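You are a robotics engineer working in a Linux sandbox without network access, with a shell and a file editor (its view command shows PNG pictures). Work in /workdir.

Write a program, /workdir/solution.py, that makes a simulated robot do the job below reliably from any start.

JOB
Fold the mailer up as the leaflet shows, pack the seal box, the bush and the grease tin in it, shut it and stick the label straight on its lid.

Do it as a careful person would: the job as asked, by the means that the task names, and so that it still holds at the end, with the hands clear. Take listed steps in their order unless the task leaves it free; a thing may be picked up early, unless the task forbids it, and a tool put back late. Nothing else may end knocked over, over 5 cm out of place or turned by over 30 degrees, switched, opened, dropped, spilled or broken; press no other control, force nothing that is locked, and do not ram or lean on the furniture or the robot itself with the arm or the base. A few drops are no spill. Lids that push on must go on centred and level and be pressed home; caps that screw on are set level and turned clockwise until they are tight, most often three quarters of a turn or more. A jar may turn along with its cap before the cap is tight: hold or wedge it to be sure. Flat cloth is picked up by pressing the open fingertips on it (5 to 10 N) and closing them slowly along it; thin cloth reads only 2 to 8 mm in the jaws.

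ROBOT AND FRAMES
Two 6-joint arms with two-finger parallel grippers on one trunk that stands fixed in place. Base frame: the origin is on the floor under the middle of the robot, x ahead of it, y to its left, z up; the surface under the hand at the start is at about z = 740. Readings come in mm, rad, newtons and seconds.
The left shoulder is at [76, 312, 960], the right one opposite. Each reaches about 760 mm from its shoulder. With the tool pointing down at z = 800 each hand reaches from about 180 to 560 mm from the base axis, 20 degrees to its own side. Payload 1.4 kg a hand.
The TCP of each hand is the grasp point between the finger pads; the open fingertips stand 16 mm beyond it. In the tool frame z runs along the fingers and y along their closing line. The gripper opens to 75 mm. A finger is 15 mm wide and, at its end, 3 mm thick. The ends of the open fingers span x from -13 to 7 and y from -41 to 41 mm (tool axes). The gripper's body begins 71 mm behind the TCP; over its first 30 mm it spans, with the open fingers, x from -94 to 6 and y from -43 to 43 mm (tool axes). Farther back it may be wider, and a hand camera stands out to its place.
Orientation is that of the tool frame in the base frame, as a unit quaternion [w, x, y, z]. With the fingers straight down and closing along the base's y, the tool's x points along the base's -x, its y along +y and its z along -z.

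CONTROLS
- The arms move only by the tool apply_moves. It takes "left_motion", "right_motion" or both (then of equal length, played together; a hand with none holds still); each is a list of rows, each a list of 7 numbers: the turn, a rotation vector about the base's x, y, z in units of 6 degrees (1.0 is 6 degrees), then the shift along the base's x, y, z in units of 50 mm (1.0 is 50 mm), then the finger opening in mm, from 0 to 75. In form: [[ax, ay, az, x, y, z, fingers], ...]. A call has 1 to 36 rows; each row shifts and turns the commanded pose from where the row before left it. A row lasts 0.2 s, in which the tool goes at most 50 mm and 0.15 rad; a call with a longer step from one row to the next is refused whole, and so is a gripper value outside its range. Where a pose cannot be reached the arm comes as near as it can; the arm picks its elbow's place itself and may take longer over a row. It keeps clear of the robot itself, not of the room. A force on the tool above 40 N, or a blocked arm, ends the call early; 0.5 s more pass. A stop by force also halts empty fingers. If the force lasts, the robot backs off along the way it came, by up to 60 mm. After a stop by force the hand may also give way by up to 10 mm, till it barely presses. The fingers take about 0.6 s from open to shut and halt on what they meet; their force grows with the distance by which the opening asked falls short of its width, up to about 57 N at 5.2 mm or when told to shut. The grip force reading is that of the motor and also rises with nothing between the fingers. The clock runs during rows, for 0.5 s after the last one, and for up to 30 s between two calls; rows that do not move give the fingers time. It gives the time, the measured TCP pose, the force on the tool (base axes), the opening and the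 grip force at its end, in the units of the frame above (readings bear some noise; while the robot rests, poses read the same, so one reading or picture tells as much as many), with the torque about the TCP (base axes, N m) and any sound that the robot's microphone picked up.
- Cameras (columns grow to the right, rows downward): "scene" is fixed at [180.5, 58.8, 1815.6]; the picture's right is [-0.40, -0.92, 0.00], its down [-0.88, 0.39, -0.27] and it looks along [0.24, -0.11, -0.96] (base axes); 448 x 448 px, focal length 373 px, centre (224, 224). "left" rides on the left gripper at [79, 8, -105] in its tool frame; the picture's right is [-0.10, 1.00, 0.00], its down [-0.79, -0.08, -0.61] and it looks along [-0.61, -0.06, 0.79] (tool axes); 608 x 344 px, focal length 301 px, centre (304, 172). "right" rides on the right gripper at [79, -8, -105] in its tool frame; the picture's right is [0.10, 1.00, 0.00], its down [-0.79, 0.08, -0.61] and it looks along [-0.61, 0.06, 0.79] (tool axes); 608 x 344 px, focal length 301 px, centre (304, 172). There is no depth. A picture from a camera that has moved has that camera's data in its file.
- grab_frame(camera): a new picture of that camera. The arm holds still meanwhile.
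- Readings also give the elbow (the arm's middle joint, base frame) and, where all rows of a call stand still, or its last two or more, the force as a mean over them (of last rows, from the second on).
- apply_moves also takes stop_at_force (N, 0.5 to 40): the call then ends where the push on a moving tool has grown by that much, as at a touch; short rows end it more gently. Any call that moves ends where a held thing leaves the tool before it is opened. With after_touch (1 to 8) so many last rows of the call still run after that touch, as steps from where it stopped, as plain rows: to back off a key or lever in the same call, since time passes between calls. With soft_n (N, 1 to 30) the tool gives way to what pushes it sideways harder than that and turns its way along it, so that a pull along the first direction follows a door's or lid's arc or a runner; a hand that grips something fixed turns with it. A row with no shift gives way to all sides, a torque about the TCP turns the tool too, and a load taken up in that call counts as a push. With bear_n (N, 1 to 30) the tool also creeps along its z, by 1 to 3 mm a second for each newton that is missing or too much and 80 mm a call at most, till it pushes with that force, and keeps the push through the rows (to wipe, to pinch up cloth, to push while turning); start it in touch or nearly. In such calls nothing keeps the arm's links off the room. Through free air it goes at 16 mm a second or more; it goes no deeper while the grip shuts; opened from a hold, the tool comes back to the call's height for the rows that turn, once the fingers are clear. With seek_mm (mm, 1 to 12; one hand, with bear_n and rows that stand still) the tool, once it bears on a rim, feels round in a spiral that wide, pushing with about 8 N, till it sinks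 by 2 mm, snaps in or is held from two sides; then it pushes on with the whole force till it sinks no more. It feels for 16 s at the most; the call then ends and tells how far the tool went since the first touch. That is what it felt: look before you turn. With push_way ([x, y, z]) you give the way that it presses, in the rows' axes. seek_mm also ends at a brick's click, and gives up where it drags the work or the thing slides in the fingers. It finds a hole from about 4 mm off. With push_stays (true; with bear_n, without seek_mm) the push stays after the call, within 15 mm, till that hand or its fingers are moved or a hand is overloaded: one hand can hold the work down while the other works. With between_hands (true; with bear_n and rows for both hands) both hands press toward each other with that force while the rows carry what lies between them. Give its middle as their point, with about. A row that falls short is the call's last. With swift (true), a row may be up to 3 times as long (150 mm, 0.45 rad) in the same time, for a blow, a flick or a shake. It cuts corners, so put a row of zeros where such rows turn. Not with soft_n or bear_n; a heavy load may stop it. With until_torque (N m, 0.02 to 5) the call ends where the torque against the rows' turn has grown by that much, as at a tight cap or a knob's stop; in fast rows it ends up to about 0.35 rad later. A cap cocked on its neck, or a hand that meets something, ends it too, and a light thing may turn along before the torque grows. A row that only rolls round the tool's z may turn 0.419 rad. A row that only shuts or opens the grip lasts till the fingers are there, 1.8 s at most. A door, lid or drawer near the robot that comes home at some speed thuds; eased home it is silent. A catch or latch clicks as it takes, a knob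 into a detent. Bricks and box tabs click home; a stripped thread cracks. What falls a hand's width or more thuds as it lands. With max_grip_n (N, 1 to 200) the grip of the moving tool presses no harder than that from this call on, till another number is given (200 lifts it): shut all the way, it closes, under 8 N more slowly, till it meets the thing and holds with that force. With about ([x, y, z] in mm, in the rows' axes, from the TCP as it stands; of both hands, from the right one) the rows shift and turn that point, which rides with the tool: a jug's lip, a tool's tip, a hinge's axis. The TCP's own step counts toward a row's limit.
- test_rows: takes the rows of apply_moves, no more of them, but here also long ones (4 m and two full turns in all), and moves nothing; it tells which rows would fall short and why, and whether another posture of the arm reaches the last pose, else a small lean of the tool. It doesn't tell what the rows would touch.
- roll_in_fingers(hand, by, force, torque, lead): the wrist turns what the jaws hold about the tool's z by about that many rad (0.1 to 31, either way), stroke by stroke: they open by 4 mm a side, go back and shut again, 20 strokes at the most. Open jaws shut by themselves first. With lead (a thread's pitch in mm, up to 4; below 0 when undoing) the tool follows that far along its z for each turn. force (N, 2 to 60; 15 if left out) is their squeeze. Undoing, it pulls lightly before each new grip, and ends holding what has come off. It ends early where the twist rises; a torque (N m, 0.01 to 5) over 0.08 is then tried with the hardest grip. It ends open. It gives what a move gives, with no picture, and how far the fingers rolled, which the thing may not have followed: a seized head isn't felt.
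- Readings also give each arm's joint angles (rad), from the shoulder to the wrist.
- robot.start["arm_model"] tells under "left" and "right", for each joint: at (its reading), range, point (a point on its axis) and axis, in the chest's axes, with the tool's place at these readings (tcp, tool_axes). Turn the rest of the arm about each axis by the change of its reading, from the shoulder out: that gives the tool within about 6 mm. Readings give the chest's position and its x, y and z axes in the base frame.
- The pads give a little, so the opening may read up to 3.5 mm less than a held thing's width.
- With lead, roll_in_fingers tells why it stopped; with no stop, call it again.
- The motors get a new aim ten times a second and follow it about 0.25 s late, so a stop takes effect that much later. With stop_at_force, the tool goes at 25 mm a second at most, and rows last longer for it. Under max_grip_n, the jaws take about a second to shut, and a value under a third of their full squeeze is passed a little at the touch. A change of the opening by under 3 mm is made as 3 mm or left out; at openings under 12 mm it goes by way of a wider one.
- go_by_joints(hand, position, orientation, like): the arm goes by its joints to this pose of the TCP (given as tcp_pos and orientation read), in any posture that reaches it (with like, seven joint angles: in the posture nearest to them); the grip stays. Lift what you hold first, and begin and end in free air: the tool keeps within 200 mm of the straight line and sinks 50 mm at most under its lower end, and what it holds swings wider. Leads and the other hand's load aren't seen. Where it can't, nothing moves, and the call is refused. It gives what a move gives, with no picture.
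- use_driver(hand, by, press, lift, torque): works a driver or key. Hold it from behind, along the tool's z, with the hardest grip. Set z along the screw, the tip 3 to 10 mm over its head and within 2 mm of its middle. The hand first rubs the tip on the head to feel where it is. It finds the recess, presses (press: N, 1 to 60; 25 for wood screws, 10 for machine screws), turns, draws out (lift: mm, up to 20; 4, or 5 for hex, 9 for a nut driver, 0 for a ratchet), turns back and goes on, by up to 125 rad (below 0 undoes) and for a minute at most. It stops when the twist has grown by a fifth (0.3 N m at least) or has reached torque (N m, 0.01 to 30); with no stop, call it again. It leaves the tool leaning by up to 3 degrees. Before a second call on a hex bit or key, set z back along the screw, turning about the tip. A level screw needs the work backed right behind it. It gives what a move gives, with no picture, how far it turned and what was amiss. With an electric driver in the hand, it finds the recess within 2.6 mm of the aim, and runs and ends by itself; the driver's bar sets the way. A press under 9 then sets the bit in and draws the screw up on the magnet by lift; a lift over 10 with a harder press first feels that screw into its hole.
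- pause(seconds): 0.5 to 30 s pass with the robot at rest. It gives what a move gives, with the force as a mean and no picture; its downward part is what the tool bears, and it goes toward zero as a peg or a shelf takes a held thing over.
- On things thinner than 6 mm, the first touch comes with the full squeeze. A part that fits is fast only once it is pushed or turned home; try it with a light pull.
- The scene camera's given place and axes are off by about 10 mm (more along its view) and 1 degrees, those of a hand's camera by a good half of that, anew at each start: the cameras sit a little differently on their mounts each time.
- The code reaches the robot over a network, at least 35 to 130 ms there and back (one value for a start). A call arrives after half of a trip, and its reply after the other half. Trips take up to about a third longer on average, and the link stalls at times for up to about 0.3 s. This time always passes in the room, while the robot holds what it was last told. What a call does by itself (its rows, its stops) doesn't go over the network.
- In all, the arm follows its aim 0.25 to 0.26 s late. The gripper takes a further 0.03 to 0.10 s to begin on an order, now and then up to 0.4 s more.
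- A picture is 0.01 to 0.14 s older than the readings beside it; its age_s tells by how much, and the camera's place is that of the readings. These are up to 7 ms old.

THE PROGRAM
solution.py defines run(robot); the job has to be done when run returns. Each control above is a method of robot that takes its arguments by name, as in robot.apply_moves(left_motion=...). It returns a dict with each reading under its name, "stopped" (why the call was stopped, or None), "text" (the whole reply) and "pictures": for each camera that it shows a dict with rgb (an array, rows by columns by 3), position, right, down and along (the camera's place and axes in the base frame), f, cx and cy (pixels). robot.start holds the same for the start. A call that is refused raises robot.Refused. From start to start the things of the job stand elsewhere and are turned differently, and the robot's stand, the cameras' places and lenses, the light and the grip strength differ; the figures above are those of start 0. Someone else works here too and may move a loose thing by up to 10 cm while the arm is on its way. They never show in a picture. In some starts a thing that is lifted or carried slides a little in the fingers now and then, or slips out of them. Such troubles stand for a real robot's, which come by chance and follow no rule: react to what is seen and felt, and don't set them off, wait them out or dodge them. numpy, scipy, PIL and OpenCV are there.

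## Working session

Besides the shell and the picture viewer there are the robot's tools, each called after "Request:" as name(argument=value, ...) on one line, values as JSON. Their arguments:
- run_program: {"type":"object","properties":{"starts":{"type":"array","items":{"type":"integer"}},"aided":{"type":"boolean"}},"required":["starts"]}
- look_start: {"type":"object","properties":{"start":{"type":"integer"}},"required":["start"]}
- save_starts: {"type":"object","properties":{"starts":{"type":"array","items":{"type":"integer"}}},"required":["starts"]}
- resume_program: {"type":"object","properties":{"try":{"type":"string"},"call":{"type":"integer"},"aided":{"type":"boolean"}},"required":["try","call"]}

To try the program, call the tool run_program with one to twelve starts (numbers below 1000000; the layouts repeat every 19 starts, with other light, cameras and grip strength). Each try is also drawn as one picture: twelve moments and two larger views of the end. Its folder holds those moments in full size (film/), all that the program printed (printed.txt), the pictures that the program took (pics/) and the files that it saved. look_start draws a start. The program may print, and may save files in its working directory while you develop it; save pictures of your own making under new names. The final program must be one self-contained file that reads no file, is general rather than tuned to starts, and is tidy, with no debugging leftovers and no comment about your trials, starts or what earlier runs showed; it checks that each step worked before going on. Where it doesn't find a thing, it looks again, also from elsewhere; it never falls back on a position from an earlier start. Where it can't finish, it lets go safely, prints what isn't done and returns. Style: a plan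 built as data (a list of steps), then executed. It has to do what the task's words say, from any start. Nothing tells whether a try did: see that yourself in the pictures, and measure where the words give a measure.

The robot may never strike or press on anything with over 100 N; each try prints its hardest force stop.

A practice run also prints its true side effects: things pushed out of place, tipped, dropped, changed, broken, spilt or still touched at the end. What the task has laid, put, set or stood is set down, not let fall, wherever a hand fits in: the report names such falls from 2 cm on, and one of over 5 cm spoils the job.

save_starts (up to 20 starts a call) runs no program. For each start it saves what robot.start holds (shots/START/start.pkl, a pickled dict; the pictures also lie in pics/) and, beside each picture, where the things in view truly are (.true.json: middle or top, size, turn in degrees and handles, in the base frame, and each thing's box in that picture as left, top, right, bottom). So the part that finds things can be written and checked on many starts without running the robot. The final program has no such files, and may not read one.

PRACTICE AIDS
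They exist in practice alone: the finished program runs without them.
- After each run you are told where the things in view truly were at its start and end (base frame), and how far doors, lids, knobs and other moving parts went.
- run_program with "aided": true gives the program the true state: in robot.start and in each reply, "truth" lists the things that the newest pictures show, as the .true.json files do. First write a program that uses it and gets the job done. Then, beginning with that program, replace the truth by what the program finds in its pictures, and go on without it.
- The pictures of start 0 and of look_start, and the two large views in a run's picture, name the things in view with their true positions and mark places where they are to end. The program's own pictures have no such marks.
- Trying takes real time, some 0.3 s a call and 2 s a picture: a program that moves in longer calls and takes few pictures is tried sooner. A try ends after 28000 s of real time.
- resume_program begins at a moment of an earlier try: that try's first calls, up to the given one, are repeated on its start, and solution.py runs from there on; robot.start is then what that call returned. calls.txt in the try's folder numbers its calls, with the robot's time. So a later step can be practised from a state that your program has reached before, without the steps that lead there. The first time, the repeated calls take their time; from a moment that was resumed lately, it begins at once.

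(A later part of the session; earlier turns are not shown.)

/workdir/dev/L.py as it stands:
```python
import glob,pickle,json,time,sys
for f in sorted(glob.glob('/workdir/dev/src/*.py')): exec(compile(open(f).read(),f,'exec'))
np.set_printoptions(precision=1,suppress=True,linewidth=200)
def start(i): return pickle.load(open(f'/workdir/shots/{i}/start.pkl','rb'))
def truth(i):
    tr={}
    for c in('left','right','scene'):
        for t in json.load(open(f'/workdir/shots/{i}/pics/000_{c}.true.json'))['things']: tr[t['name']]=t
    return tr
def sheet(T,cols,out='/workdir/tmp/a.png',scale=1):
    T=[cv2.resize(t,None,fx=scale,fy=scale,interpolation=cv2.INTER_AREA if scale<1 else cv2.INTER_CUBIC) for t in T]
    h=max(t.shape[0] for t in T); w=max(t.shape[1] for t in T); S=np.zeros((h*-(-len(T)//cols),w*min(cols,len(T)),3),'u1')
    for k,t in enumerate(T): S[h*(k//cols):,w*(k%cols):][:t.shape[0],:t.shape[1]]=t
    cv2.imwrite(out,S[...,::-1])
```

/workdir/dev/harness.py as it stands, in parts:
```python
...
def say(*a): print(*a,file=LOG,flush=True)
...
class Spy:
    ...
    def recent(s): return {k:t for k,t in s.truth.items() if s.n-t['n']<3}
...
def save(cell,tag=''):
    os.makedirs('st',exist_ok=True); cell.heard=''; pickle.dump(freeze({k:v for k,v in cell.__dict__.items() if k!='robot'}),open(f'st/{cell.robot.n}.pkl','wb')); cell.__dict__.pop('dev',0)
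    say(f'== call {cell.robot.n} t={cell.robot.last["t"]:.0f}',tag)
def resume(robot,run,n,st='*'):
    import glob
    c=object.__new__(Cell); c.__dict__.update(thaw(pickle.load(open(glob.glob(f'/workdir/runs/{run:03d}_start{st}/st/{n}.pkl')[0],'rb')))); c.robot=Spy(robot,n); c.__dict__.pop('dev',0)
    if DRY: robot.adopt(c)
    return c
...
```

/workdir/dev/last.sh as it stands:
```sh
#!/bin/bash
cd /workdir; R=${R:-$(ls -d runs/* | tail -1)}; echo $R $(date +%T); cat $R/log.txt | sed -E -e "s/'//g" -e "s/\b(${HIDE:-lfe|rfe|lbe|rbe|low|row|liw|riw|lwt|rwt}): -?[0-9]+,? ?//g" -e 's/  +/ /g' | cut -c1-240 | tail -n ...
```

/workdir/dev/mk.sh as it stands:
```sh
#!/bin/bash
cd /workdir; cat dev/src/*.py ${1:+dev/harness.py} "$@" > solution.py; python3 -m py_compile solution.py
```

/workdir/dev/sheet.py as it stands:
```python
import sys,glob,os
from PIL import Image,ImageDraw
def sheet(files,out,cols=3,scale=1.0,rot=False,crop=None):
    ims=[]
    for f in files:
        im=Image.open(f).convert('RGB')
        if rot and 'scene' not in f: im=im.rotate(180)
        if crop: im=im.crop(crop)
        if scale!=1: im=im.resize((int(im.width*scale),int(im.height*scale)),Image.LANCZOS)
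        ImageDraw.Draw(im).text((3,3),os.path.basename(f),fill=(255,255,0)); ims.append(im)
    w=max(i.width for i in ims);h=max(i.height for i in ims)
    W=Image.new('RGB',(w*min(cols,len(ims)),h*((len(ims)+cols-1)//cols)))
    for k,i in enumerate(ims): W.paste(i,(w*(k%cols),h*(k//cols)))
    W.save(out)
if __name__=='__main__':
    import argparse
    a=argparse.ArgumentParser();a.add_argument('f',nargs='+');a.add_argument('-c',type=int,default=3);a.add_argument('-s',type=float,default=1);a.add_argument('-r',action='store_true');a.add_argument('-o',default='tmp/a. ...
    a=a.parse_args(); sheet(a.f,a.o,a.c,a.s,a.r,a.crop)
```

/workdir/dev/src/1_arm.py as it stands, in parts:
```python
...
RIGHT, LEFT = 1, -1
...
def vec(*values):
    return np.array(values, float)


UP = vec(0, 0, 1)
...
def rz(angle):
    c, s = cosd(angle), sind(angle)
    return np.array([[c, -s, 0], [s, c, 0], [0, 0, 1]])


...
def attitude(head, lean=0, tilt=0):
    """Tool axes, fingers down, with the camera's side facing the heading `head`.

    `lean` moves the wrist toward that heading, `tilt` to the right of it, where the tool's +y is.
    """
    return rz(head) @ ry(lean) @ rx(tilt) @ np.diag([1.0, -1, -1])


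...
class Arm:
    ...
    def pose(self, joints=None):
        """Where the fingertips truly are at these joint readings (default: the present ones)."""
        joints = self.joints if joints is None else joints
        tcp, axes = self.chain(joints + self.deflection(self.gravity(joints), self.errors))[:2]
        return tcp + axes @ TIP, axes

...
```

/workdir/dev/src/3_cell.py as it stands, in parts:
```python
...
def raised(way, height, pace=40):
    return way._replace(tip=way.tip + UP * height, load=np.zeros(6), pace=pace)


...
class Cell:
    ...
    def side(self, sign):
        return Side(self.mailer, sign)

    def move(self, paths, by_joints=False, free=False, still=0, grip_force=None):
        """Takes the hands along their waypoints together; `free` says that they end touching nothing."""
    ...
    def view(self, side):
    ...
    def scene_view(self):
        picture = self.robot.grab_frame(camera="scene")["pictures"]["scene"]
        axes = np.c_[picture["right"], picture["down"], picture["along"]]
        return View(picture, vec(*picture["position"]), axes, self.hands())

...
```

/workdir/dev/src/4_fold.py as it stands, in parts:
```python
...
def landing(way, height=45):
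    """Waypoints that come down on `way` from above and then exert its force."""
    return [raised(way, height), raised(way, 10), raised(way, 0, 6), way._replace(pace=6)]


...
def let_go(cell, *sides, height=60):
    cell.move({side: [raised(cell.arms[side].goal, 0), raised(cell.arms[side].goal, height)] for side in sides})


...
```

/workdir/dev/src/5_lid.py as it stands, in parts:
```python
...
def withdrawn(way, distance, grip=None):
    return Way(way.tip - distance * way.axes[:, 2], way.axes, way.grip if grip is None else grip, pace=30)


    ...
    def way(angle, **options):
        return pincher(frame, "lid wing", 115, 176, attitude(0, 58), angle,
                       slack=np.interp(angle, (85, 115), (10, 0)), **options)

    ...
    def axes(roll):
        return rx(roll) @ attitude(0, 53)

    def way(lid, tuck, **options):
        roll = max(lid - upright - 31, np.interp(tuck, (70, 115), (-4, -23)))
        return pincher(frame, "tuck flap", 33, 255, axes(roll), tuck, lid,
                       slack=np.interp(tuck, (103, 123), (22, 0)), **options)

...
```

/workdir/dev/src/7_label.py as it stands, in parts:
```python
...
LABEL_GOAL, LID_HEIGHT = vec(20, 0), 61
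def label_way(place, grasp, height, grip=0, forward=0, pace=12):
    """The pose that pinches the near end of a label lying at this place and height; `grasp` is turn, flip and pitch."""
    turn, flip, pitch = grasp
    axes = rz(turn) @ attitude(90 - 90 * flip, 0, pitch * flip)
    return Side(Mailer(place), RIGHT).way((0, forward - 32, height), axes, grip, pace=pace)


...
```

Request:
resume_program(try="063_start5", call=554, aided=true)

```text
start 5: the program ran to its end; ended at 993 s after 25 calls; force stops 0; side effects: pk label is still touched; picture: runs/064_start5/film.png
truly, at the start (base frame, mm): mailer middle [440.0, -51.0, 741.0], turned -91.0 degrees; seal box middle [476.0, 268.0, 748.0], turned -32.0 degrees; mailer inside top [444.0, -51.0, 743.0], turned -91.0 degrees; bush middle [608.0, 206.0, 749.0], turned 171.0 degrees; grease tin middle [608.0, 294.0, 749.0], turned -75.0 degrees; label middle [626.0, -426.0, 815.0], turned -94.0 degrees; mailer front wall middle [357.0, -50.0, 741.0], turned to 0.0 degrees (shut 90.0, open 0.0); mailer right front ear middle [357.0, -161.0, 741.0], turned to -0.0 degrees (shut 90.0, open 0.0); mailer left front ear middle [359.0, 61.0, 741.0], turned to -0.0 degrees (shut 90.0, open 0.0); mailer right outer wall middle [439.0, -171.0, 741.0], turned to -0.0 degrees (shut 90.0, open 0.0); mailer right wall top middle [438.0, -204.0, 741.0], turned to 0.0 degrees (shut 90.0, open 0.0); mailer left outer wall middle [441.0, 70.0, 741.0], turned to -0.0 degrees (shut 90.0, open 0.0); mailer right inner wall middle [438.0, -236.0, 741.0], turned to 0.0 degrees (shut 90.0, open 0.0); mailer left wall top middle [442.0, 103.0, 741.0], turned to 0.0 degrees (shut 90.0, open 0.0); mailer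 back wall middle [524.0, -51.0, 741.0], turned to -0.0 degrees (shut 90.0, open 0.0); mailer right back ear middle [521.0, -163.0, 741.0], turned to 0.0 degrees (shut 90.0, open 0.0)
truly, at the end (base frame, mm): label middle [442.0, -31.0, 867.0], turned -103.0 degrees; mailer left wall top middle [457.0, 73.0, 801.0], turned to 83.5 degrees (shut 90.0, open 0.0); mailer left outer wall middle [458.0, 76.0, 771.0], turned to 89.6 degrees (shut 90.0, open 0.0); mailer left lid wing middle [456.0, 65.0, 777.0], turned to 90.3 degrees (shut 90.0, open 0.0); mailer left inner wall middle [456.0, 69.0, 772.0], turned to 95.7 degrees (shut 90.0, open 0.0); mailer lid middle [439.0, -13.0, 798.0], turned to 91.3 degrees (shut 90.0, open 0.0); mailer right wall top middle [421.0, -99.0, 801.0], turned to 79.4 degrees (shut 90.0, open 0.0); mailer front wall middle [386.0, -2.0, 771.0], turned to 89.2 degrees (shut 90.0, open 0.0); mailer tuck flap middle [389.0, -2.0, 770.0], turned to 88.3 degrees (shut 90.0, open 0.0); mailer right lid wing middle [423.0, -91.0, 777.0], turned to 89.0 degrees (shut 90.0, open 0.0); mailer right front ear middle [391.0, -92.0, 770.0], turned to 89.5 degrees (shut 90.0, open 0.0); mailer right inner wall middle [422.0, -95.0, 773.0], turned to 99.7 degrees (shut 90.0, open 0.0); mailer right outer wall middle [420.0, -102.0, 771.0], turned to 89.6 degrees (shut 90.0, open 0.0); mailer back wall middle [491.0, -24.0, 771.0], turned to 91.3 degrees (shut 90.0, open 0.0); leaflet middle [875.0, -11.0, 873.0], turned -86.0 degrees
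truly, parts that move: mailer front wall turns from 90 (shut) to 0 (open) degrees: 0 at the start, 0 to 89.6 on the way, 89.2 at the end; mailer right front ear turns from 90 (shut) to 0 (open) degrees: -0 at the start, -0 to 89.5 on the way, 89.5 at the end; mailer left front ear turns from 90 (shut) to 0 (open) degrees: -0 at the start, -0 to -0 on the way, -0 at the end; mailer right outer wall turns from 90 (shut) to 0 (open) degrees: -0 at the start, -0 to 90.4 on the way, 89.6 at the end; mailer right wall top turns from 90 (shut) to 0 (open) degrees: 0 at the start, 0 to 80.3 on the way, 79.4 at the end; mailer left outer wall turns from 90 (shut) to 0 (open) degrees: -0 at the start, -0 to 90.2 on the way, 89.6 at the end; mailer right inner wall turns from 90 (shut) to 0 (open) degrees: 0 at the start, 0 to 100.2 on the way, 99.7 at the end; mailer left wall top turns from 90 (shut) to 0 (open) degrees: 0 at the start, 0 to 83.9 on the way, 83.5 at the end
```

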